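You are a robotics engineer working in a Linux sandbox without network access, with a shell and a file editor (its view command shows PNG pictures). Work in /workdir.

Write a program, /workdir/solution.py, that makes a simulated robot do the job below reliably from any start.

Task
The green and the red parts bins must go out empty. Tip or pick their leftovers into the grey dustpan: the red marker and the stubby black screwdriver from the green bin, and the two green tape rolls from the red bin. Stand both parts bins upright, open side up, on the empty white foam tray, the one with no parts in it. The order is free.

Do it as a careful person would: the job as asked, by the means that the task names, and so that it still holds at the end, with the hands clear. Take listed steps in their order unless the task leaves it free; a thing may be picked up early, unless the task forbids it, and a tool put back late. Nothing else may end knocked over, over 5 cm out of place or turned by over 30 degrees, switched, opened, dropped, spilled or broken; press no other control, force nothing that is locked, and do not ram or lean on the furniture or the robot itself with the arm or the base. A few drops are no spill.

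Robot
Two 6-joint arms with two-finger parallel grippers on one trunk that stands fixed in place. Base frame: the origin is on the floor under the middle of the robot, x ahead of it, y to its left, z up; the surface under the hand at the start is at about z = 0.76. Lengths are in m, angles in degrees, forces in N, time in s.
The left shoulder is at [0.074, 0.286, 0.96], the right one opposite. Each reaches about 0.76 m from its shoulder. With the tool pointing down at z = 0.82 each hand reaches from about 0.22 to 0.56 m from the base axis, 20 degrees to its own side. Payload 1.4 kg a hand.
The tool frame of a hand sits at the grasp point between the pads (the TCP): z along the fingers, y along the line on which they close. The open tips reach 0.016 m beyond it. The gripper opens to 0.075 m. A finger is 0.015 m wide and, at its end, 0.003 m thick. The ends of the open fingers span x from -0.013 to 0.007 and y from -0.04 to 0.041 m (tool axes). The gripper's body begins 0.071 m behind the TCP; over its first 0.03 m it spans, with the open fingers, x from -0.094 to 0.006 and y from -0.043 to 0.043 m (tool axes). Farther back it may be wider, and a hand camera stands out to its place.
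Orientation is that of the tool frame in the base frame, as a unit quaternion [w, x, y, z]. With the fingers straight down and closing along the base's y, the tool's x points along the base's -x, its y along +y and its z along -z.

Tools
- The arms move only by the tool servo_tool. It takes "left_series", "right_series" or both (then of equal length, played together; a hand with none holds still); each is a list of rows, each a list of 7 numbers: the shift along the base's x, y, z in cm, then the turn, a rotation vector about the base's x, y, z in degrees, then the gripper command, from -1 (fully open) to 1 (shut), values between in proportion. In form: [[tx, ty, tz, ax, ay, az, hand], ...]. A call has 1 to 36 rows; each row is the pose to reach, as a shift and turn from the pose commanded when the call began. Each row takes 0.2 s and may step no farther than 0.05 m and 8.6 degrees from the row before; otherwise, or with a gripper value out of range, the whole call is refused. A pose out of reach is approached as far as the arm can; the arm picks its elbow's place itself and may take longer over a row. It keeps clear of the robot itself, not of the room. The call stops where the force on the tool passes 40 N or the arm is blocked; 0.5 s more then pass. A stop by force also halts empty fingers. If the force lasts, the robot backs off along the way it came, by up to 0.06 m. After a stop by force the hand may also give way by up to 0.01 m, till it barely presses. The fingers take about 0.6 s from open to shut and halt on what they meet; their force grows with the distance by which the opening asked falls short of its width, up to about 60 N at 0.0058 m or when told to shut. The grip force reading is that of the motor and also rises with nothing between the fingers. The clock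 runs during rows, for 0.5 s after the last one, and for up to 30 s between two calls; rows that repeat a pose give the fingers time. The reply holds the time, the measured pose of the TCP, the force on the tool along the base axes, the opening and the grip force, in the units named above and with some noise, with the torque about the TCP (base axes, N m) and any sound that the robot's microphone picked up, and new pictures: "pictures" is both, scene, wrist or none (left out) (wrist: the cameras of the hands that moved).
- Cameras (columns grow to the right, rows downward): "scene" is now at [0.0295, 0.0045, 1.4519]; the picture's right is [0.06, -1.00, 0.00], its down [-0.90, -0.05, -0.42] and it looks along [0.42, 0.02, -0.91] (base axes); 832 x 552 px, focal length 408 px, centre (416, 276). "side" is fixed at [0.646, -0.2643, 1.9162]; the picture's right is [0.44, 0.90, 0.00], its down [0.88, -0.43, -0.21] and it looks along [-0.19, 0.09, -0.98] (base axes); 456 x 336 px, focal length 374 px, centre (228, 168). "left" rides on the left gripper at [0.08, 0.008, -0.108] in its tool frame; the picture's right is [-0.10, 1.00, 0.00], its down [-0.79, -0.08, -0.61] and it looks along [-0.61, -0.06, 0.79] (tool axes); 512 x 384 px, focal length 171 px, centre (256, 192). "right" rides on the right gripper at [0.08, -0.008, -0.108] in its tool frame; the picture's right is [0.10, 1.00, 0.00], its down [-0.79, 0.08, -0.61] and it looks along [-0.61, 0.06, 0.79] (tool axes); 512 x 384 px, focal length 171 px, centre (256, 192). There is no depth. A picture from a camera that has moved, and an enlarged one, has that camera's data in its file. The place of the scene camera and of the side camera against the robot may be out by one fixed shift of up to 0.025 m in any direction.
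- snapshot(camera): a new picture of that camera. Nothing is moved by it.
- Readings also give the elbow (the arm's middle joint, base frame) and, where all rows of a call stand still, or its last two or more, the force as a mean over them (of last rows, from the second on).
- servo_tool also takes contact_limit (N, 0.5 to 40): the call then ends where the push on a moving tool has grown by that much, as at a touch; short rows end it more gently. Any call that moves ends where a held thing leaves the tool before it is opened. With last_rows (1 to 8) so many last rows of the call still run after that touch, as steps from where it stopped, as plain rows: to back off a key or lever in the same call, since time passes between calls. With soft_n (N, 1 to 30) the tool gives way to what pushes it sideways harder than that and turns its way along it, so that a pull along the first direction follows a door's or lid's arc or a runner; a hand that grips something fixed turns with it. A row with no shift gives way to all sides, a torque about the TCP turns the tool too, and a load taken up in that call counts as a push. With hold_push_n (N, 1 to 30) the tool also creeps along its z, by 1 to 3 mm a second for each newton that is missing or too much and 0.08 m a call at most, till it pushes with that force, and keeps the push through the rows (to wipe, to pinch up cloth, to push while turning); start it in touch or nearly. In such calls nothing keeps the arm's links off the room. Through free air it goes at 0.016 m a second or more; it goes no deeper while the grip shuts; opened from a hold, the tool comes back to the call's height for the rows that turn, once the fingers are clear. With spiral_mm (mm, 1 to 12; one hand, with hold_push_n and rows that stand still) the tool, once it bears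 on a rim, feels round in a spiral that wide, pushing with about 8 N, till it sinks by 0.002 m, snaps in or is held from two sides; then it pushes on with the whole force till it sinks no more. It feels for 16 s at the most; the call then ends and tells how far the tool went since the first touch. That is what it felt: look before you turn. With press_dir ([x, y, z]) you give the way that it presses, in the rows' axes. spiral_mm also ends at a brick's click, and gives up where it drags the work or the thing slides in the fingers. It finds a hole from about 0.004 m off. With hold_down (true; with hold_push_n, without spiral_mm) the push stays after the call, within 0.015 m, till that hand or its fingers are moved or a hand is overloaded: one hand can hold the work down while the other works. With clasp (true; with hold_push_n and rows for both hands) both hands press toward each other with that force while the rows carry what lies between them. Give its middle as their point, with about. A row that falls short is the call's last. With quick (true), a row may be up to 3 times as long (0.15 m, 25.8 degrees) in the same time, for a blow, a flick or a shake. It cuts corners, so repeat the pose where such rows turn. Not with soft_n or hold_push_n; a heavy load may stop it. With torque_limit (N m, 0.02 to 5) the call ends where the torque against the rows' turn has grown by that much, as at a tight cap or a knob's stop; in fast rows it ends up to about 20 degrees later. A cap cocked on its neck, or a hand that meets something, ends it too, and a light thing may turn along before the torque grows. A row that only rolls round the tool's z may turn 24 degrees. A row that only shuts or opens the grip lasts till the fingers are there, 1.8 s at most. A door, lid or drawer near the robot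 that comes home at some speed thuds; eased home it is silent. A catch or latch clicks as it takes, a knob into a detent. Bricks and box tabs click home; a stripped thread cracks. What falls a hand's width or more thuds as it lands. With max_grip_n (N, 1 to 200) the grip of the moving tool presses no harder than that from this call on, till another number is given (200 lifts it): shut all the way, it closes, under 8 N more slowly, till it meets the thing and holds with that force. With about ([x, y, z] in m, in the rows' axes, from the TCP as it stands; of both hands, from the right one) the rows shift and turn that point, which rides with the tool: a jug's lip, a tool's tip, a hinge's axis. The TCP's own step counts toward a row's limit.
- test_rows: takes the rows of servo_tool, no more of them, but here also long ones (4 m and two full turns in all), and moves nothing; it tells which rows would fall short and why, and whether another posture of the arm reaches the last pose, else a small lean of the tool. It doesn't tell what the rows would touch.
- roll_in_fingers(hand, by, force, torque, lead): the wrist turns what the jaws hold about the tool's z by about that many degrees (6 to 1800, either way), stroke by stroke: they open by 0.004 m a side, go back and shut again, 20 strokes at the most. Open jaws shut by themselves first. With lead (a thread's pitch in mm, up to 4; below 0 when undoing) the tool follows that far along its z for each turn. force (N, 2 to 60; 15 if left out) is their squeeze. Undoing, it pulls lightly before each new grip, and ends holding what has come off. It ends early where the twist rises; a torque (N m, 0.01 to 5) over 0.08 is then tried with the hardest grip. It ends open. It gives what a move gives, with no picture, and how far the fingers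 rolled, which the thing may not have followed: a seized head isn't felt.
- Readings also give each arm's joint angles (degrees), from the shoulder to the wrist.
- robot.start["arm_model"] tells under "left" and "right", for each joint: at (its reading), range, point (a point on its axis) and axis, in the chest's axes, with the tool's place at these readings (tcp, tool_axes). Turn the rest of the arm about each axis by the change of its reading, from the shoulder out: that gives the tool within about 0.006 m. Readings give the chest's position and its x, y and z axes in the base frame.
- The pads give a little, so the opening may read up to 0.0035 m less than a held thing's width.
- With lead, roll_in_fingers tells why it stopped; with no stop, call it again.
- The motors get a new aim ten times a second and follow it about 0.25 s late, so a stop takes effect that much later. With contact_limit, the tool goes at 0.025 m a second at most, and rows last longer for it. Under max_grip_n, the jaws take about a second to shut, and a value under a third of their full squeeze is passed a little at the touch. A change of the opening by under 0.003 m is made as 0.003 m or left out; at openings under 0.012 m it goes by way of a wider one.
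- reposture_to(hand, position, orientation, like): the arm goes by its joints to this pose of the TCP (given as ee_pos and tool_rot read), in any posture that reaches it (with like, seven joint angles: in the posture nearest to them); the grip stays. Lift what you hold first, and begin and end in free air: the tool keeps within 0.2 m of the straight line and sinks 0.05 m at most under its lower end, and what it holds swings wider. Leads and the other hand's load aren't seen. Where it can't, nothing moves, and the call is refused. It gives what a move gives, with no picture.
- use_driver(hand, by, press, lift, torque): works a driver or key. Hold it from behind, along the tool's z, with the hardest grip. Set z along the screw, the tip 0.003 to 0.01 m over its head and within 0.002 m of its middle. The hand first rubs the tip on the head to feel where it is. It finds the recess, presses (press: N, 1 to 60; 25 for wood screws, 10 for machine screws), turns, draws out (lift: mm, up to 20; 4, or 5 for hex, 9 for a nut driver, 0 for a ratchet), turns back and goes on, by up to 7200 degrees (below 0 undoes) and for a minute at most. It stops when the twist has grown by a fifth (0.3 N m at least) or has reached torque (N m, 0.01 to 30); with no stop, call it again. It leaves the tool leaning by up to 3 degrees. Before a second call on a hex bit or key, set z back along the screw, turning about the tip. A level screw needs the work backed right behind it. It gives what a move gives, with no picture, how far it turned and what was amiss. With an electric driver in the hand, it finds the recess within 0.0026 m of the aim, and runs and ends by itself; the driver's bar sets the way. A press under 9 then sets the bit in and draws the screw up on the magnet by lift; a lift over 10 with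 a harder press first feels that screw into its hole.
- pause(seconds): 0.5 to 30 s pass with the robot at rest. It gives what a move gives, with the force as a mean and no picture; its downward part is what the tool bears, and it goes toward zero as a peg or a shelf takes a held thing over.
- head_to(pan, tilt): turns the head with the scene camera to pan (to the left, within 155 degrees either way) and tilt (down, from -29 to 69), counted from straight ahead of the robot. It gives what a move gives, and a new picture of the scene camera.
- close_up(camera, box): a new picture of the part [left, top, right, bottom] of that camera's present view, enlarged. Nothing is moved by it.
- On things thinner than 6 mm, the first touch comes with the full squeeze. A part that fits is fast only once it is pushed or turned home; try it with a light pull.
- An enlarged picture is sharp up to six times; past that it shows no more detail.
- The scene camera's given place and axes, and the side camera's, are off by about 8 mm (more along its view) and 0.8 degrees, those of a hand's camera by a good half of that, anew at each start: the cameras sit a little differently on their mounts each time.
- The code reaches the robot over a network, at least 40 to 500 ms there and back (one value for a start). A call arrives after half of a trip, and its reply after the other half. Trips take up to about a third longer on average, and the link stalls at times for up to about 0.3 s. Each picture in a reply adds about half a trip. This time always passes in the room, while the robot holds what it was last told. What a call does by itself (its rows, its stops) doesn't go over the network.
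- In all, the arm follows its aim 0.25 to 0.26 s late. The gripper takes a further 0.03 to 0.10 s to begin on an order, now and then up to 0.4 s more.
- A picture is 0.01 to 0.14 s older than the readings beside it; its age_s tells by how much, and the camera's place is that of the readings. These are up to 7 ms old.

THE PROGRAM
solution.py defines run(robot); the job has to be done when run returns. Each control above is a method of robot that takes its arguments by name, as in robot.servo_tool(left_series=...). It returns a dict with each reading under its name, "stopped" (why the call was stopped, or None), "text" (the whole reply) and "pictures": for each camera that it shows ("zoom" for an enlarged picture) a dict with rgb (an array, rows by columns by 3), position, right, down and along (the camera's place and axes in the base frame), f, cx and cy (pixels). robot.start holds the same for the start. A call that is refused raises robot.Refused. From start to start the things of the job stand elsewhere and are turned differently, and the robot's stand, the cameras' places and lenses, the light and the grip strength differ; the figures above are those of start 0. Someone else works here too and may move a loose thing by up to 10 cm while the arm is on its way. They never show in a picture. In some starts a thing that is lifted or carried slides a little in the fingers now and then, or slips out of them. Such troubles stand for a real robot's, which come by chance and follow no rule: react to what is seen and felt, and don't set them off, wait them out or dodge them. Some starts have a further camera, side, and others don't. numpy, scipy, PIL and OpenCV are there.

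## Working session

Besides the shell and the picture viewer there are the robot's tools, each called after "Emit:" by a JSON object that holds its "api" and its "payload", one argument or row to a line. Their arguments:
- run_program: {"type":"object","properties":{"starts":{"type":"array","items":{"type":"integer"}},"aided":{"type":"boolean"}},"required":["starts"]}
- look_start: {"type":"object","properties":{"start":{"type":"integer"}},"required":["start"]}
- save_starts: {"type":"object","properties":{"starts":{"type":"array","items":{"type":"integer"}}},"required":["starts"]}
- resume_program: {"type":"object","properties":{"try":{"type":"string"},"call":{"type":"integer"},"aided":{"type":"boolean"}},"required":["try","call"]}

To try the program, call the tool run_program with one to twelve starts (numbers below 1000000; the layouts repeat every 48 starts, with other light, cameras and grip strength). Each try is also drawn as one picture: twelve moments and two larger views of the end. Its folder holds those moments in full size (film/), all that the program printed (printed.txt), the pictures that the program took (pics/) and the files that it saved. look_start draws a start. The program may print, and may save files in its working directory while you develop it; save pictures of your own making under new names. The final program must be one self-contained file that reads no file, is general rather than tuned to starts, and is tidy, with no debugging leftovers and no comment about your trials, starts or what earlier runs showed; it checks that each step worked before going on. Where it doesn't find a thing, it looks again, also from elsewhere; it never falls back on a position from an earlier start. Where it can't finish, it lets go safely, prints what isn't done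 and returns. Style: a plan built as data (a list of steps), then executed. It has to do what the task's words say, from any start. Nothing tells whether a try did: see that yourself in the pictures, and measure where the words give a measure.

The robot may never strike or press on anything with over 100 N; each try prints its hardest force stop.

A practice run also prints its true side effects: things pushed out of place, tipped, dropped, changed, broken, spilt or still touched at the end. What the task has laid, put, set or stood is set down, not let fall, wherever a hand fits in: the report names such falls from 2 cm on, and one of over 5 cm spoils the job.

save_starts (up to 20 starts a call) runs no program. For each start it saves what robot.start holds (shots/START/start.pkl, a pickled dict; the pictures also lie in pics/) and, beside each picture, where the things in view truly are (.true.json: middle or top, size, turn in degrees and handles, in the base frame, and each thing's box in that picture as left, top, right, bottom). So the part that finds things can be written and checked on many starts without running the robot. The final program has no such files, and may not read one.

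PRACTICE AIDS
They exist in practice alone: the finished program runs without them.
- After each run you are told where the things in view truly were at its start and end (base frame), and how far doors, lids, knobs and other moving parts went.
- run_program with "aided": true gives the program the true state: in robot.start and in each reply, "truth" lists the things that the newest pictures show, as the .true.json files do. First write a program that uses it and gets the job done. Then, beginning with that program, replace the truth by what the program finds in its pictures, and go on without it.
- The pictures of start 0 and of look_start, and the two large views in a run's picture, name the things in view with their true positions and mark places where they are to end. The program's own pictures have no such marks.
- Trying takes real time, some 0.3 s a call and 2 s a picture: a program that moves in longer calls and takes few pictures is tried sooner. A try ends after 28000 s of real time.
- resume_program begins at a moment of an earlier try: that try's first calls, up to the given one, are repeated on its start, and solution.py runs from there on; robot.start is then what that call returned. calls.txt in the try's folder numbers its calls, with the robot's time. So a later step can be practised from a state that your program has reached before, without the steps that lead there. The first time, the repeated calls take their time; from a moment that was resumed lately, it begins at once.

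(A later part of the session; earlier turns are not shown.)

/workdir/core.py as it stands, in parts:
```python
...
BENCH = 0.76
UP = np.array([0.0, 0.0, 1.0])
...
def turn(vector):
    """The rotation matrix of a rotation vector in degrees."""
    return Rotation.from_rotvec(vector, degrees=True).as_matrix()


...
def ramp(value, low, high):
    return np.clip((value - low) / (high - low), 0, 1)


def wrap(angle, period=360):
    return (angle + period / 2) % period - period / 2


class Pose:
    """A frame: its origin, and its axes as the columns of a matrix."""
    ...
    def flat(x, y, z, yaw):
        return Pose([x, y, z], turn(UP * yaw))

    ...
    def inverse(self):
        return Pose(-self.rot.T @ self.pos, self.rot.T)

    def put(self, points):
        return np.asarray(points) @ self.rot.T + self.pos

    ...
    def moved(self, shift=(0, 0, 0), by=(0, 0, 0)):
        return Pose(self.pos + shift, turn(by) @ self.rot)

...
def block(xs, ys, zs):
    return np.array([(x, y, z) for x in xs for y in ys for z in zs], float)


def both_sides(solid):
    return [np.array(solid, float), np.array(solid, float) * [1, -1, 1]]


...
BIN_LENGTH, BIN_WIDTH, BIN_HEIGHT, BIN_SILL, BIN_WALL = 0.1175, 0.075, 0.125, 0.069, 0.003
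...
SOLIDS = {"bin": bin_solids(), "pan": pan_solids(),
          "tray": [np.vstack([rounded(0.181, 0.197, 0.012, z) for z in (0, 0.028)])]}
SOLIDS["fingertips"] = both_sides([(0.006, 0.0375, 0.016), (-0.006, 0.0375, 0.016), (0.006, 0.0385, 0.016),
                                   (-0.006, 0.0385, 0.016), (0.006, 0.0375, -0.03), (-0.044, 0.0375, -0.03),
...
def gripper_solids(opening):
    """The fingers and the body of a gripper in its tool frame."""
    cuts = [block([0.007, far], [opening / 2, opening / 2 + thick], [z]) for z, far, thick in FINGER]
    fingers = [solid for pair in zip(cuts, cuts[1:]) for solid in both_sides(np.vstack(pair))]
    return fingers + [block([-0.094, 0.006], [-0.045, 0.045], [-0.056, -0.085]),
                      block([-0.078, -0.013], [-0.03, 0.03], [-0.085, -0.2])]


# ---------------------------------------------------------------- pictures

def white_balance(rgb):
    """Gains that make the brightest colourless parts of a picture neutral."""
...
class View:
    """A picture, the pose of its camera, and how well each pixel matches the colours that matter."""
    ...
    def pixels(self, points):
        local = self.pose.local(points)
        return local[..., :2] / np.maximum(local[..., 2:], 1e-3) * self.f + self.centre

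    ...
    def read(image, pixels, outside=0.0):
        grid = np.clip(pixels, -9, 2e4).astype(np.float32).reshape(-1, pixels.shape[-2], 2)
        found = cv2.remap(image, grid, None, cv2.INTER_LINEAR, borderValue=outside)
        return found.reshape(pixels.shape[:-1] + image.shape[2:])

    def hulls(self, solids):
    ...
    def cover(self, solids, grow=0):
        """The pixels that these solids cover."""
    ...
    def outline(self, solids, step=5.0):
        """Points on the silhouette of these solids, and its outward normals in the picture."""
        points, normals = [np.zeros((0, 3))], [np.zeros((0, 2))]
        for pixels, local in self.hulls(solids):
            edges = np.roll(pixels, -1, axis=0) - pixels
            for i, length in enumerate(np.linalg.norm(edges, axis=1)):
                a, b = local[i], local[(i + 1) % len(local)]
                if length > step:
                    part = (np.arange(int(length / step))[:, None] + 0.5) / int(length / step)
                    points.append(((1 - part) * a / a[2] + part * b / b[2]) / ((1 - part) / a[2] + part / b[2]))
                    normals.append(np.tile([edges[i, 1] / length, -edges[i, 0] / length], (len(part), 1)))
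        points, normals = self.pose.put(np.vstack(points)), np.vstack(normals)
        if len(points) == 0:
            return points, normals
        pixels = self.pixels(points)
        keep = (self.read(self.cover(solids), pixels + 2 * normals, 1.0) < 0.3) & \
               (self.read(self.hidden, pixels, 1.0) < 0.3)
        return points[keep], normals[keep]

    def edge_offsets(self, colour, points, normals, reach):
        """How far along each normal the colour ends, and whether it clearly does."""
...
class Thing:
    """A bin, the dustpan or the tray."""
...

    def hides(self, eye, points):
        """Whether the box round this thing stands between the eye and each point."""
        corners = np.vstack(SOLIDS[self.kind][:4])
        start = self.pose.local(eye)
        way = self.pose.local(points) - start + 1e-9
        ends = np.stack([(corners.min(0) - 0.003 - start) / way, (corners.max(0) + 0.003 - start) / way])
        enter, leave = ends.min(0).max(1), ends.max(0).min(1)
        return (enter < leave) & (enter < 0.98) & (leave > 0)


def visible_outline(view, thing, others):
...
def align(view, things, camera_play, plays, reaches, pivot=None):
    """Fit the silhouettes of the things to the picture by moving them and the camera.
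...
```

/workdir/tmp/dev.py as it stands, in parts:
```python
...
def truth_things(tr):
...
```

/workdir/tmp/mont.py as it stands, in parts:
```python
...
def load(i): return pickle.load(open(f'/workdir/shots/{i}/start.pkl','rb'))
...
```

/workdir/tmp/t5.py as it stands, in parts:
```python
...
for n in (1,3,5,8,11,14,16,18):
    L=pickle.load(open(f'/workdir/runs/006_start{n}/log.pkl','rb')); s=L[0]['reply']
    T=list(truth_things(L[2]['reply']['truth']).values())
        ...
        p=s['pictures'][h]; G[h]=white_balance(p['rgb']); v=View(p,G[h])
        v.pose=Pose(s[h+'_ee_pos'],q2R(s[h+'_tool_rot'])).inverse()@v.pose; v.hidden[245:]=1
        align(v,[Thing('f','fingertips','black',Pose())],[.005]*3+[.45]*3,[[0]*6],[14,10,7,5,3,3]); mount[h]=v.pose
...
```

```bash
cd /workdir
python3 - <<'E'
s=open('/workdir/src/a_geom.py').read()
s+='''

# What stands up from each thing, as boxes (x, y and z limits), and its inner floor (x and y limits, height).
WALLS = {
    "bin": [((-0.1175, 0.1175), (0.0705, 0.076), (0, 0.125)), ((-0.1175, 0.1175), (-0.076, -0.0705), (0, 0.125)),
            ((-0.1175, -0.1115), (-0.075, 0.075), (0, 0.125)), ((-0.1175, -0.108), (-0.07, 0.07), (0.1, 0.115)),
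            ((0.1115, 0.1175), (-0.075, 0.075), (0, BIN_SILL)),
            ((0.113, 0.1175), (0.062, 0.075), (0, 0.125)), ((0.113, 0.1175), (-0.075, -0.062), (0, 0.125))],
    "pan": [((-0.043, -0.04), (-0.1225, 0.1225), (0, 0.049)), ((-0.04, -0.028), (-0.12, 0.12), (0.04, 0.049)),
            ((-0.171, -0.035), (-0.011, 0.011), (0.036, 0.064))] +
           [((x0, x1), ys, (0, z)) for x0, x1, z in ((-0.043, 0.045, 0.049), (0.045, 0.1, 0.037), (0.1, 0.161, 0.019))
            for ys in ((0.119, 0.1225), (-0.1225, -0.119))],
    "tray": [((-0.181, 0.181), ys, (0, 0.028)) for ys in ((0.18, 0.197), (-0.197, -0.18))] +
            [(xs, (-0.197, 0.197), (0, 0.028)) for xs in ((0.165, 0.181), (-0.181, -0.165))]}
FLOORS = {"bin": ((-0.1115, 0.1115), (-0.069, 0.069), 0.004), "pan": ((-0.04, 0.17), (-0.119, 0.119), 0.003),
          "tray": ((-0.165, 0.165), (-0.18, 0.18), 0.02), "bench": ((0.2, 0.75), (-0.7, 0.65), 0.0)}


def patch(xs, ys, step=0.003):
    """Points that fill a level rectangle."""
    return block(*[np.linspace(a, b, int(round((b - a) / step)) + 1) for a, b in (xs, ys)], [0])


def rings(*radii):
    angles = np.radians(np.arange(0, 360, 15))
    return np.vstack([np.c_[r * np.cos(angles), r * np.sin(angles), 0 * angles] for r in radii])


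def beside(xs, y):
    return np.vstack(both_sides(patch(xs, (y, y))))


# The leftovers. Each has its body as boxes, the height at which it is seen, a mark (a point and its colour) and
# its looks: colour, points that have it, points round them that don't, and the weight of this feature.
LEFTOVERS = {
    "tape": dict(
        body=[((-0.031, 0.031), (-0.016, 0.016), (0, 0.019)), ((-0.016, 0.016), (-0.031, 0.031), (0, 0.019)),
              ((-0.024, 0.024), (-0.024, 0.024), (0, 0.019))],
        height=0.019, mark=((0.025, 0, 0), "green"), turns=[0],
        looks=[("green", rings(0.0215, 0.025), rings(0.011, 0.0155), 0.65),
               ("green", rings(0.025, 0.028), rings(0.04, 0.045), 0.35)]),
    "marker": dict(
        body=[((-0.0675, 0.0675), (-0.009, 0.009), (0, 0.018))],
        height=0.009, mark=((0.042, 0, 0), "red"), turns=range(0, 360, 8),
        looks=[("red", np.vstack([patch((0.021, 0.063), (-0.006, 0.006)), patch((-0.064, -0.061), (-0.004, 0.004))]),
                np.vstack([beside((0.021, 0.063), 0.014), patch((0.073, 0.076), (-0.006, 0.006)),
                           patch((0.003, 0.012), (-0.006, 0.006))]), 0.5),
               ("white", patch((-0.053, 0.013), (-0.005, 0.005)), patch((0.022, 0.04), (-0.006, 0.006)), 0.25),
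               ("white", patch((-0.053, 0.013), (-0.006, 0.006)), beside((-0.053, 0.013), 0.014), 0.25)]),
    "screwdriver": dict(
        body=[((-0.0475, 0.002), (-0.018, 0.018), (0, 0.034)), ((0, 0.0475), (-0.003, 0.003), (0, 0.02))],
        height=0.0165, mark=((-0.024, 0, 0), "black"), turns=range(0, 360, 8),
        looks=[("black", patch((-0.044, -0.004), (-0.012, 0.012)),
                np.vstack([beside((-0.044, -0.002), 0.024), patch((-0.055, -0.055), (-0.015, 0.015)),
                           beside((0.008, 0.011), 0.009), beside((0.008, 0.011), 0.014)]), 0.8),
               ("black", patch((0.034, 0.046), (-0.001, 0.001), 0.002), beside((0.034, 0.046), 0.008), 0.1),
               ("grey", patch((0.008, 0.046), (-0.001, 0.001), 0.002), beside((0.012, 0.046), 0.008), 0.1)])}
'''
open('/workdir/src/a_geom.py','w').write(s)
s=open('/workdir/src/b_view.py').read()
s=s.replace('''    def hides(self, eye''','''    def walls(self):
        return [(self.pose, box) for box in WALLS.get(self.kind, [])]

    def holds(self, point, margin=0.0):
        """Whether a point lies over this thing's inner floor."""
        local = self.pose.local(point)
        return all(low + margin <= value <= high - margin for value, (low, high) in zip(local, FLOORS[self.kind][:2]))

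    def hides(self, eye''')
s+='''

LEVEL = np.array([1, 1, 0, 0, 0, 1])


def search(view, thing, others, height):
    """Look for a thing all over the bench: the likeliest blobs of its colour, then its silhouette in every turn."""
    cell, (xs, ys, _) = 0.005, FLOORS["bench"]
    grid = block(np.arange(xs[0] - 0.2, xs[1] + 0.3, cell), np.arange(ys[0] - 0.3, ys[1] + 0.3, cell), [0])
    grid = grid.reshape(len(np.unique(grid[:, 0])), -1, 3)
    body = np.vstack(SOLIDS[thing.kind][:4])
    middle, half = (body.max(0) + body.min(0)) / 2, np.ptp(body, axis=0) / 2
    plan = view.read(view.colour[thing.colour] * (1 - view.hidden), view.pixels(grid + UP * (BENCH + middle[2])))
    inner, outer = (int(2 * size / cell) | 1 for size in (half[:2].min(), half[:2].max() + 0.04))
    blobs = 1.6 * cv2.blur(plan, (inner, inner)) - cv2.blur(plan, (outer, outer))
    blobs[(grid[..., 0] < xs[0]) | (grid[..., 0] > xs[1]) | (grid[..., 1] < ys[0]) | (grid[..., 1] > ys[1])] = -1
    best = (-1, None)
    for _ in range(3):
        centre = grid[np.unravel_index(np.argmax(blobs), blobs.shape)]
        blobs[np.linalg.norm(grid - centre, axis=2) < 0.1] = -1
        for yaw in range(-90, 90 if thing.kind == "tray" else 270, 30):
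            pose = Pose.flat(*centre[:2], height(centre), yaw)
            trial = Thing(thing.name, thing.kind, thing.colour, pose.moved(-pose.rot @ (middle * [1, 1, 0])))
            align(view, [trial], np.zeros(6), [[0.05, 0.05, 0.01, 0, 0, 30]], [20, 16, 12, 8, 5, 3, 3])
            points, normals = visible_outline(view, trial, others)
            if len(points) >= 30:
                miss, clear = view.edge_offsets(thing.colour, points, normals, 3)
                best = max(best, (np.mean(clear * ramp(abs(miss), 3, 0.5)), trial.pose), key=lambda pair: pair[0])
        if best[0] > 0.65:
            break
    return best


class Leftover:
    """A leftover, the thing that it lies on or in, and its pose in that thing's frame."""

    def __init__(self, kind, home, local, score, shown):
        self.kind, self.home, self.local, self.score, self.shown = kind, home, local, score, shown

    @property
    def pose(self):
        return self.home.pose @ self.local

    def walls(self):
        return [(self.pose, box) for box in LEFTOVERS[self.kind]["body"]]


def hidden_above(view, things, height):
    """The pixels in which a level plane is hidden by the robot or by what stands on the bench."""
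    solids = [pose.put(block(*box)) for thing in things for pose, box in thing.walls()]
    solids = [np.maximum(solid, [-9, -9, height]) for solid in solids if solid[:, 2].max() > height]
    return np.maximum(view.hidden, view.cover(solids, 1))


def spot(view, kind, home, things):
    """The leftovers of one kind that a picture shows on or in a thing."""
    model, (xs, ys, floor) = LEFTOVERS[kind], FLOORS[home.kind]
    plane = home.pose @ Pose(UP * (floor + model["height"]))
    shown = 1 - hidden_above(view, things, plane.pos[2])
    layers = {name: np.dstack([view.colour[name] * shown, shown]) for name, *_ in model["looks"]}

    def sample(name, points, centres, yaws):
        spun = np.einsum("nij,pj->npi", turn(yaws[:, None] * UP), points)
        return view.read(layers[name], view.pixels(plane.put(centres[:, None] + spun))).mean(1).T

    def rate(centres, yaws):
        score, seen = 0, 0
        for name, inside, outside, weight in model["looks"]:
            (hit, part), (spill, rim) = sample(name, inside, centres, yaws), sample(name, outside, centres, yaws)
            score += weight * (hit / (part + 0.1) * 1.1 - (spill + 0.02) / (rim + 0.04))
            seen += weight * part
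        return score * ramp(seen, 0.15, 0.45), seen

    marks, (mark, colour) = patch(xs, ys, 0.004), model["mark"]
    marks = marks[view.read(layers[colour], view.pixels(plane.put(marks))[:, None])[:, 0, 0] > 0.5] \\
        if len(marks) < 30000 else marks
    return marks
'''
s=s[:s.index('    marks, (mark, colour) = patch')]+'''    marks, (mark, colour) = patch(xs, ys, 0.004), model["mark"]
    marks = marks[view.read(layers[colour], view.pixels(plane.put(marks)))[:, 0] > 0.5]
    yaws = np.tile(np.array(model["turns"], float), len(marks))
    if len(yaws) == 0:
        return []
    centres = np.repeat(marks, len(model["turns"]), axis=0) - turn(yaws[:, None] * UP) @ mark
    scores = np.concatenate([rate(centres[k:k + 5000], yaws[k:k + 5000])[0] for k in range(0, len(yaws), 5000)])
    found = []
    while scores.max() > 0.35 and len(found) < 3:
        centre, yaw = centres[np.argmax(scores)], yaws[np.argmax(scores)]
        for span in (0.004, 0.002):
            steps = np.linspace(-span, span, 7)
            near = block(steps, steps, steps * 2000 if len(model["turns"]) > 1 else [0])
            score, seen = rate(centre + near * [1, 1, 0], yaw + near[:, 2])
            weight = np.exp((score - score.max()) / 0.01)
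            shift = weight @ near / weight.sum()
            centre, yaw = centre + shift * [1, 1, 0], yaw + shift[2]
        scores[np.linalg.norm(centres - centre, axis=1) < 0.05] = 0
        local = Pose.flat(*centre[:2], floor, yaw)
        found.append(Leftover(kind, home, local, score.max(), seen[np.argmax(score)]))
    return [item for item in found if item.score > 0.5]
'''
s=s.replace('''        grid = np.clip(pixels, -9, 2e4).astype(np.float32).reshape(-1, pixels.shape[-2], 2)
        found = cv2.remap(image, grid, None, cv2.INTER_LINEAR, borderValue=outside)
        return found.reshape(pixels.shape[:-1] + image.shape[2:])
''','''        grid = np.clip(pixels, -9, 2e4).astype(np.float32).reshape(-1, 2)
        rows = np.vstack([grid, np.zeros((1000 - len(grid) % 1000, 2), np.float32)]).reshape(-1, 1000, 2)
        found = cv2.remap(image, rows, None, cv2.INTER_LINEAR, borderValue=outside)
        return found.reshape(-1, *image.shape[2:])[:len(grid)].reshape(pixels.shape[:-1] + image.shape[2:])
''')
s=s.replace('''        if len(points) == 0:
            return points, normals
''','')
open('/workdir/src/b_view.py','w').write(s)
E
cat src/[a-y]_*.py > core.py; cd tmp; cat > t7.py <<'E'
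from dev import *
import time
def q2R(q): return Rotation.from_quat([*q[1:],q[0]]).as_matrix()
NAMES={'insulating tape':'tape','marker pen':'marker','stubby screwdriver':'screwdriver'}
def report(v,W,TT,tr,tag):
    out=[]
    for home,kinds in(('red',['tape','marker','screwdriver']),('green',['marker','screwdriver']),('pan',['tape','marker','screwdriver'])):
        for k in kinds:
            for it in spot(v,k,W[home],list(W.values())):
                c=[(TT[home].pose.local(t['centre']),t['yaw']-TT[home].pose.yaw) for t in tr if NAMES.get(t['name'])==k]
                c,y=min(c,key=lambda c:np.linalg.norm(c[0][:2]-it.local.pos[:2]))
                e=(it.local.pos-c)[:2]*1000
                out.append(f'{home[0]}/{k[:2]} {e[0]:.0f},{e[1]:.0f},{0 if k=="tape" else wrap(it.local.yaw-y):.0f}° s{it.score:.2f} v{it.shown:.1f}')
    if out: print('   ',tag,' | '.join(out))
for n in (1,3,5,8,11,14,16,18):
    L=pickle.load(open(f'/workdir/runs/006_start{n}/log.pkl','rb')); s=L[0]['reply']; x=L[2]['reply']
    TT=truth_things(x['truth']); t0=time.time()
    v=View(x['pictures']['scene'],white_balance(x['pictures']['scene']['rgb']))
    W={n_:Thing(n_,k,c) for n_,k,c in(('red','bin','red'),('green','bin','green'),('tray','tray','white'),('pan','pan','grey'))}
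    sc=[]
    for t in W.values():
        q,t.pose=search(v,t,[o for o in W.values() if o.pose is not None],lambda c:BENCH); sc.append(q); t.pose.pos[2]=BENCH
    align(v,list(W.values()),[.015]*3+[.8]*3,[LEVEL*[.05,.05,0,0,0,10]]*4,[8,5,3,3,3])
    print(n,np.round(sc,2),' '.join(f'{k} {((W[k].pose.pos-TT[k].pose.pos)[:2]*1000).round()} {wrap(W[k].pose.yaw-TT[k].pose.yaw):.1f} m{W[k].match:.2f}' for k in TT),f'{time.time()-t0:.1f}s')
    report(v,W,TT,x['truth'],'scene')
    if n not in(1,5,14): continue
    for h in('left','right'):
      p=s['pictures'][h]; G=white_balance(p['rgb']); v=View(p,G)
      v.pose=Pose(s[h+'_ee_pos'],q2R(s[h+'_tool_rot'])).inverse()@v.pose; v.hidden[245:]=1
      align(v,[Thing('f','fingertips','black',Pose())],[.005]*3+[.45]*3,[[0]*6],[14,10,7,5,3,3]); mount=v.pose
      for e in L[3:]:
        y=e['reply']
        if h not in y.get('pictures',{}): continue
        v=View(y['pictures'][h],G); tool=Pose(y[h+'_ee_pos'],q2R(y[h+'_tool_rot']))
        v.pose=mount; v.hidden=v.cover(gripper_solids(y[h+'_width']),3); v.pose=tool@mount
        align(v,list(W.values()),[.02]*3+[3]*3,[[0]*6]*4,[30,24,18,12,8,5,3,3,3],pivot=tool.pos)
        report(v,W,TT,x['truth'],h[0]+' %.2f'%(sum(t.match*t.seen for t in W.values())/sum(t.seen for t in W.values())))
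E
python3 t7.py
```

```text
1 [0.71 0.69 0.99 0.81] pan [ -1. -12.] 0.9 m0.87 green [ 8. -4.] 0.9 m0.85 red [ 4. -8.] 1.5 m0.85 1.1s
    scene r/ta 2,-1,0° s0.74 v1.0 | r/ta 5,0,0° s0.63 v1.0 | g/sc -4,2,8° s0.79 v1.0 | g/sc 1,-44,-177° s0.68 v0.8 | p/sc 81,345,-13° s0.71 v1.0 | p/sc 76,295,-178° s0.54 v0.8
    l 0.84 p/sc 68,348,10° s0.75 v0.7 | p/sc 76,302,-172° s0.71 v0.7 | p/sc 78,397,-15° s0.61 v0.7
    l 0.85 r/ta 1,-1,0° s0.81 v1.0 | r/ta 5,0,0° s0.71 v0.8 | p/sc 76,353,-14° s0.65 v0.9 | p/sc 71,304,-178° s0.56 v0.8
    l 0.78 r/ta 1,0,0° s0.82 v1.0 | r/ta 3,1,0° s0.69 v1.0 | g/sc 10,-55,-159° s0.70 v0.8 | g/sc -1,-9,4° s0.67 v0.8 | p/sc 78,341,-13° s0.57 v1.0
    l 0.91 r/ta 0,-0,0° s0.81 v1.0 | r/ta 1,1,0° s0.73 v1.0 | p/sc 81,346,-12° s0.52 v1.0
    l 0.91 r/ta -2,1,0° s0.82 v1.0 | p/sc 80,336,-12° s0.74 v1.0 | p/sc 36,516,-105° s0.64 v0.8 | p/sc 68,459,168° s0.66 v1.0
    l 0.79 r/ta 1,-1,0° s0.84 v1.0 | r/ta 2,-1,0° s0.72 v1.0 | g/ma -0,-6,0° s0.60 v0.6 | g/sc -5,-12,23° s0.72 v0.8 | g/sc 16,-51,-149° s0.68 v0.8 | p/sc 67,349,12° s0.70 v1.0
    r 0.93 g/ma 3,1,-1° s0.87 v0.8 | g/sc -4,7,10° s0.70 v1.0 | g/sc 1,-41,-179° s0.61 v0.9 | p/sc -18,515,-98° s0.55 v0.8
    r 0.91 g/ma 12,1,-1° s0.66 v0.7 | g/sc 0,5,8° s0.77 v1.0 | g/sc 15,-40,-155° s0.64 v0.9
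    r 0.90 r/ta 1,-2,0° s0.90 v1.0 | r/ta 3,0,0° s0.75 v1.0 | g/ma 3,-3,1° s0.88 v0.7 | g/sc -3,-3,10° s0.87 v1.0 | g/sc 10,-50,-158° s0.60 v0.8 | p/sc -16,520,-98° s0.66 v0.7
3 [0.87 0.94 0.96 0.81] pan [-7. -3.] 0.0 m0.87 green [-2. -0.] 0.2 m0.98 red [-3. -5.] 1.8 m0.96 1.1s
    scene r/ta -3,1,0° s0.78 v1.0 | r/ta 2,3,0° s0.67 v0.5 | g/ma -4,1,-0° s0.94 v1.0 | g/sc 2,6,-6° s0.77 v1.0 | g/sc -3,-41,176° s0.68 v0.9 | p/sc 179,376,169° s0.69 v1.0 | p/sc 179,498,14° s0.57 v1.0 | p/sc 170,325,-9° s0.55 v0.8
5 [0.84 0.8  0.89 0.81] pan [-18.  -8.] -0.4 m0.89 green [-16.  -2.] -0.6 m0.93 red [-15.  -7.] 0.2 m0.93 tray [-17.  -7.] 0.1 m0.90 1.0s
    scene r/ta 3,-2,0° s0.78 v1.0 | r/ta 5,-1,0° s0.71 v1.0 | g/ma 5,-3,-1° s0.84 v0.7 | g/sc -0,-1,11° s0.84 v1.0 | g/sc 12,-46,-159° s0.65 v0.8 | p/sc 59,348,21° s0.65 v1.0 | p/sc 67,301,-166° s0.56 v0.9 | p/sc 68,488,-157° s0.52 v1.0
    l 0.80 p/sc 66,358,-1° s0.80 v0.8 | p/sc 59,311,-178° s0.73 v0.8 | p/sc 65,417,-4° s0.52 v0.9
    l 0.87 r/ta 2,-1,0° s0.83 v1.0 | r/ta 5,-2,0° s0.66 v1.0 | g/sc -18,-36,73° s0.66 v0.8 | g/sc 26,-52,-117° s0.61 v0.7 | p/sc 69,347,-3° s0.73 v1.0 | p/sc 63,301,-177° s0.63 v0.9
    l 0.81 r/ta 2,-2,0° s0.82 v1.0 | r/ta 5,-1,0° s0.68 v1.0 | g/ma 2,-8,1° s0.77 v0.8 | g/sc -5,-13,23° s0.74 v0.8 | g/sc 14,-53,-155° s0.67 v0.8 | p/sc 68,371,-3° s0.66 v0.9
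    l 0.73 r/ta 2,-1,0° s0.82 v1.0 | r/ta 3,-1,0° s0.73 v1.0 | p/sc 59,348,22° s0.63 v1.0 | p/sc 68,301,-166° s0.57 v0.9
    l 0.99 r/ta 0,-0,0° s0.82 v1.0 | p/sc 61,350,21° s0.70 v1.0 | p/sc 69,300,-163° s0.58 v0.9 | p/sc 69,479,-156° s0.56 v1.0
    l 0.83 r/ta 2,-1,0° s0.83 v1.0 | r/ta 5,-0,0° s0.64 v1.0 | g/ma 6,-5,1° s0.82 v0.8 | g/sc 1,-10,13° s0.77 v0.9 | g/sc 16,-54,-156° s0.60 v0.8 | p/sc 65,384,-10° s0.61 v0.6
    r 0.93 g/ma 4,-0,-1° s0.88 v0.9 | g/ma -83,-1,-179° s0.53 v0.7 | g/sc -1,6,9° s0.74 v1.0 | g/sc 5,-41,-175° s0.68 v0.9
    r 0.94 g/ma 5,1,-1° s0.91 v0.9 | g/sc 1,6,7° s0.76 v1.0 | g/sc 6,-41,-177° s0.69 v0.9
    r 0.92 r/ta 2,-1,0° s0.86 v1.0 | r/ta 5,0,0° s0.74 v1.0 | g/ma 39,-5,180° s0.52 v0.9 | g/sc -0,-3,10° s0.86 v1.0 | g/sc 14,-47,-153° s0.67 v0.8 | p/sc 52,467,177° s0.65 v1.0 | p/sc -13,525,111° s0.63 v0.7 | p/sc 56,516,9° s0.54 v1.0
8 [0.81 0.98 0.98 0.81] pan [-4. -3.] 0.8 m0.85 green [6. 1.] 1.1 m1.00 red [ 1. -2.] 1.5 m0.91 1.0s
    scene r/ta 1,-1,0° s0.71 v1.0 | r/ta 4,-0,0° s0.60 v1.0 | g/ma -4,0,-0° s0.91 v1.0 | g/sc 3,7,-10° s0.70 v1.0 | g/sc -4,-41,173° s0.67 v0.8 | p/sc 180,364,169° s0.68 v1.0 | p/sc 173,313,-2° s0.55 v0.8 | p/sc 179,497,13° s0.52 v1.0
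11 [0.89 0.85 0.98 0.83] pan [ 7. -8.] -1.2 m0.85 green [ 1. -9.] -0.7 m1.00 red [  6. -10.] -0.8 m0.95 tray [ -4. -11.] -1.0 m0.98 1.2s
    scene r/ta 3,0,0° s0.82 v1.0 | r/ta 3,1,0° s0.74 v1.0 | g/ma -4,-0,-0° s0.95 v1.0 | g/sc 2,5,-4° s0.76 v1.0 | g/sc -3,-43,170° s0.72 v0.9 | p/sc 176,356,180° s0.66 v1.0 | p/sc 176,494,2° s0.62 v1.0 | p/sc 174,543,-177° s0.57 v1.0
14 [0.81 0.76 0.92 0.8 ] pan [14.  2.] -0.6 m0.84 green [11.  4.] -1.1 m0.90 red [13.  0.] -0.4 m0.90 tray [8. 3.] -0.7 m0.92 1.0s
    scene r/ta 1,-2,0° s0.78 v1.0 | r/ta 2,-2,0° s0.70 v1.0 | g/ma 5,-2,-0° s0.79 v0.7 | g/sc -2,2,8° s0.82 v1.0 | g/sc 4,-44,-174° s0.68 v0.8 | p/sc 41,364,22° s0.63 v1.0 | p/sc 51,500,-157° s0.63 v1.0 | p/sc 29,544,61° s0.53 v0.8
    l 0.89 p/sc 36,371,22° s0.79 v0.8 | p/sc 43,324,-165° s0.75 v0.9 | p/sc 48,434,-1° s0.60 v0.8
    l 0.77 r/ta 1,-1,0° s0.81 v1.0 | r/ta 2,-1,0° s0.67 v1.0 | r/ma 143,-142,-148° s0.50 v0.7 | g/sc -14,-29,65° s0.73 v0.8 | g/sc 27,-48,-113° s0.66 v0.8 | p/sc 45,403,-2° s0.56 v0.8 | p/sc 45,353,-158° s0.51 v0.6
    l 0.83 r/ta -0,-1,0° s0.85 v1.0 | r/ta 1,-0,0° s0.77 v1.0 | r/ma 137,-131,-101° s0.52 v0.7 | g/ma 3,-8,2° s0.76 v0.8 | g/sc -4,-11,21° s0.73 v0.8 | g/sc 17,-51,-150° s0.64 v0.8 | p/sc 49,375,-1° s0.71 v1.0 | p/sc 43,327,-173° s0.53 v0.8
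    l 0.82 r/ta -0,0,0° s0.86 v1.0 | r/ta 1,-0,0° s0.79 v1.0 | r/ma 157,-167,-144° s0.50 v0.8 | p/sc 39,362,25° s0.59 v1.0 | p/sc 19,321,117° s0.53 v1.0
    l 0.85 r/ta -1,1,0° s0.82 v1.0 | p/sc 46,366,-1° s0.72 v1.0 | p/sc 45,494,-156° s0.67 v1.0 | p/sc -56,543,-84° s0.61 v0.8
    l 0.92 r/ta 2,-1,0° s0.82 v1.0 | g/ma 9,-5,-0° s0.76 v0.8 | g/sc -3,-8,15° s0.78 v0.9 | g/sc 13,-52,-156° s0.60 v0.8 | p/sc 39,405,14° s0.66 v0.8 | p/sc 44,356,-161° s0.66 v0.8
    r 0.87 g/ma 1,-0,0° s0.85 v0.9 | g/sc -4,6,11° s0.71 v1.0 | g/sc 1,-40,-180° s0.65 v0.9
    r 0.92 g/ma 5,2,-1° s0.90 v0.9 | g/sc -1,9,7° s0.74 v1.0 | g/sc 4,-39,-177° s0.67 v0.9
    r 0.87 r/ta 1,-2,0° s0.81 v1.0 | r/ta 4,-0,0° s0.61 v1.0 | g/sc -2,-5,22° s0.66 v1.0 | g/sc 22,-45,-133° s0.54 v0.8 | p/sc -40,544,-86° s0.58 v0.8 | p/sc 28,481,-180° s0.55 v1.0
16 [0.78 0.77 0.98 0.77] pan [ 2. -5.] 0.8 m0.84 green [11.  1.] 0.5 m0.94 red [ 9. -3.] 0.9 m0.94 tray [15.  1.] 0.7 m0.98 1.1s
    scene r/ta 2,-1,0° s0.83 v1.0 | r/ta 4,-1,0° s0.77 v1.0 | g/ma -4,-0,-0° s0.94 v1.0 | g/sc 2,6,-6° s0.80 v1.0 | g/sc -5,-40,170° s0.72 v0.9 | p/sc 158,359,170° s0.69 v1.0 | p/sc 153,309,3° s0.55 v0.8 | p/sc 157,493,15° s0.55 v1.0
18 [0.88 0.81 0.97 0.8 ] pan [-2. -3.] -0.4 m0.90 green [-1.  4.] -0.3 m0.89 red [-2.  0.] -0.3 m0.90 1.2s
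    scene r/ta 1,1,0° s0.72 v1.0 | r/ta 4,1,0° s0.61 v1.0 | g/ma -4,1,-0° s0.93 v1.0 | g/sc 2,4,-7° s0.76 v1.0 | g/sc -9,-40,157° s0.67 v0.9 | p/sc 176,365,176° s0.63 v1.0
```

```bash
cd /workdir && ls -la . src tmp runs && cat build.sh
```

```text
.:
total 76
drwxr-xr-x  8 agent agent  4096 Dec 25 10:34 .
drwxr-xr-x 22 root  root   4096 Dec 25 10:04 ..
-rwxr-xr-x  1 agent agent   135 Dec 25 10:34 build.sh
-rw-r--r--  1 agent agent 25429 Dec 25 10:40 core.py
drwxr-xr-x  2 agent agent  4096 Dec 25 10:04 pics
drwxr-xr-x 13 agent agent  4096 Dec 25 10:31 runs
drwxr-xr-x 32 agent agent  4096 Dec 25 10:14 shots
-rw-r--r--  1 agent agent  5094 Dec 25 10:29 solution.py
drwxr-xr-x  2 agent agent  4096 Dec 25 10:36 src
drwxr-xr-x  3 agent agent  4096 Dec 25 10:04 start0
drwxr-xr-x  2 agent agent  4096 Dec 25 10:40 tmp

runs:
total 52
drwxr-xr-x 13 agent agent 4096 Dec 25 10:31 .
drwxr-xr-x  8 agent agent 4096 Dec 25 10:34 ..
drwxr-xr-x  4 agent agent 4096 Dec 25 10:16 003_start0
drwxr-xr-x  4 agent agent 4096 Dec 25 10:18 004_start0
drwxr-xr-x  4 agent agent 4096 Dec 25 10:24 005_start4
drwxr-xr-x  4 agent agent 4096 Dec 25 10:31 006_start1
drwxr-xr-x  4 agent agent 4096 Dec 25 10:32 006_start11
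drwxr-xr-x  4 agent agent 4096 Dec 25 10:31 006_start14
drwxr-xr-x  4 agent agent 4096 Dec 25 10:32 006_start16
drwxr-xr-x  4 agent agent 4096 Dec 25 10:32 006_start18
drwxr-xr-x  4 agent agent 4096 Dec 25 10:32 006_start3
drwxr-xr-x  4 agent agent 4096 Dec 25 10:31 006_start5
drwxr-xr-x  4 agent agent 4096 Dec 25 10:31 006_start8

src:
total 40
drwxr-xr-x 2 agent agent  4096 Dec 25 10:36 .
drwxr-xr-x 8 agent agent  4096 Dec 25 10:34 ..
-rw-r--r-- 1 agent agent  8442 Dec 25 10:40 a_geom.py
-rw-r--r-- 1 agent agent 14426 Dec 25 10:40 b_view.py
-rw-r--r-- 1 agent agent  2561 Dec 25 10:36 c_kin.py

tmp:
total 11552
drwxr-xr-x 2 agent agent    4096 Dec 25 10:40 .
drwxr-xr-x 8 agent agent    4096 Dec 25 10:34 ..
-rw-r--r-- 1 agent agent 2635306 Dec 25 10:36 a.png
-rw-r--r-- 1 agent agent 1298888 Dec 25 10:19 b.png
-rw-r--r-- 1 agent agent     312 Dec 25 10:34 cam0.pkl
-rw-r--r-- 1 agent agent    1005 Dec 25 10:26 col.py
-rw-r--r-- 1 agent agent    1570 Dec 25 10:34 dev.py
-rw-r--r-- 1 agent agent    1082 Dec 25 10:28 fing.py
-rw-r--r-- 1 agent agent    2028 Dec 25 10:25 fitbin.py
-rw-r--r-- 1 agent agent    1174 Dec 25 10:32 fr.py
-rw-r--r-- 1 agent agent   45285 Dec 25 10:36 handerr.pkl
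-rw-r--r-- 1 agent agent    1557 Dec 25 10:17 kin.py
-rw-r--r-- 1 agent agent    1142 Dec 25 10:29 kin2.py
-rw-r--r-- 1 agent agent    1619 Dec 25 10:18 lib0.py
-rw-r--r-- 1 agent agent 3919124 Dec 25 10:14 m_a.png
-rw-r--r-- 1 agent agent 3839336 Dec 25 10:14 m_b.png
-rw-r--r-- 1 agent agent    1105 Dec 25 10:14 mont.py
-rw-r--r-- 1 agent agent     758 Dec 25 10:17 t1.py
-rw-r--r-- 1 agent agent     656 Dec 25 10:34 t2.py
-rw-r--r-- 1 agent agent     839 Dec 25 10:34 t3.py
-rw-r--r-- 1 agent agent    1605 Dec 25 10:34 t4.py
-rw-r--r-- 1 agent agent    1510 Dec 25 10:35 t5.py
-rw-r--r-- 1 agent agent    1492 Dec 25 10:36 t6.py
-rw-r--r-- 1 agent agent    2575 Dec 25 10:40 t7.py
#!/bin/bash
cd /workdir; cat src/[a-y]_*.py > core.py; cat core.py ${1:-src/z_run.py} > solution.py; python3 -m py_compile solution.py
```

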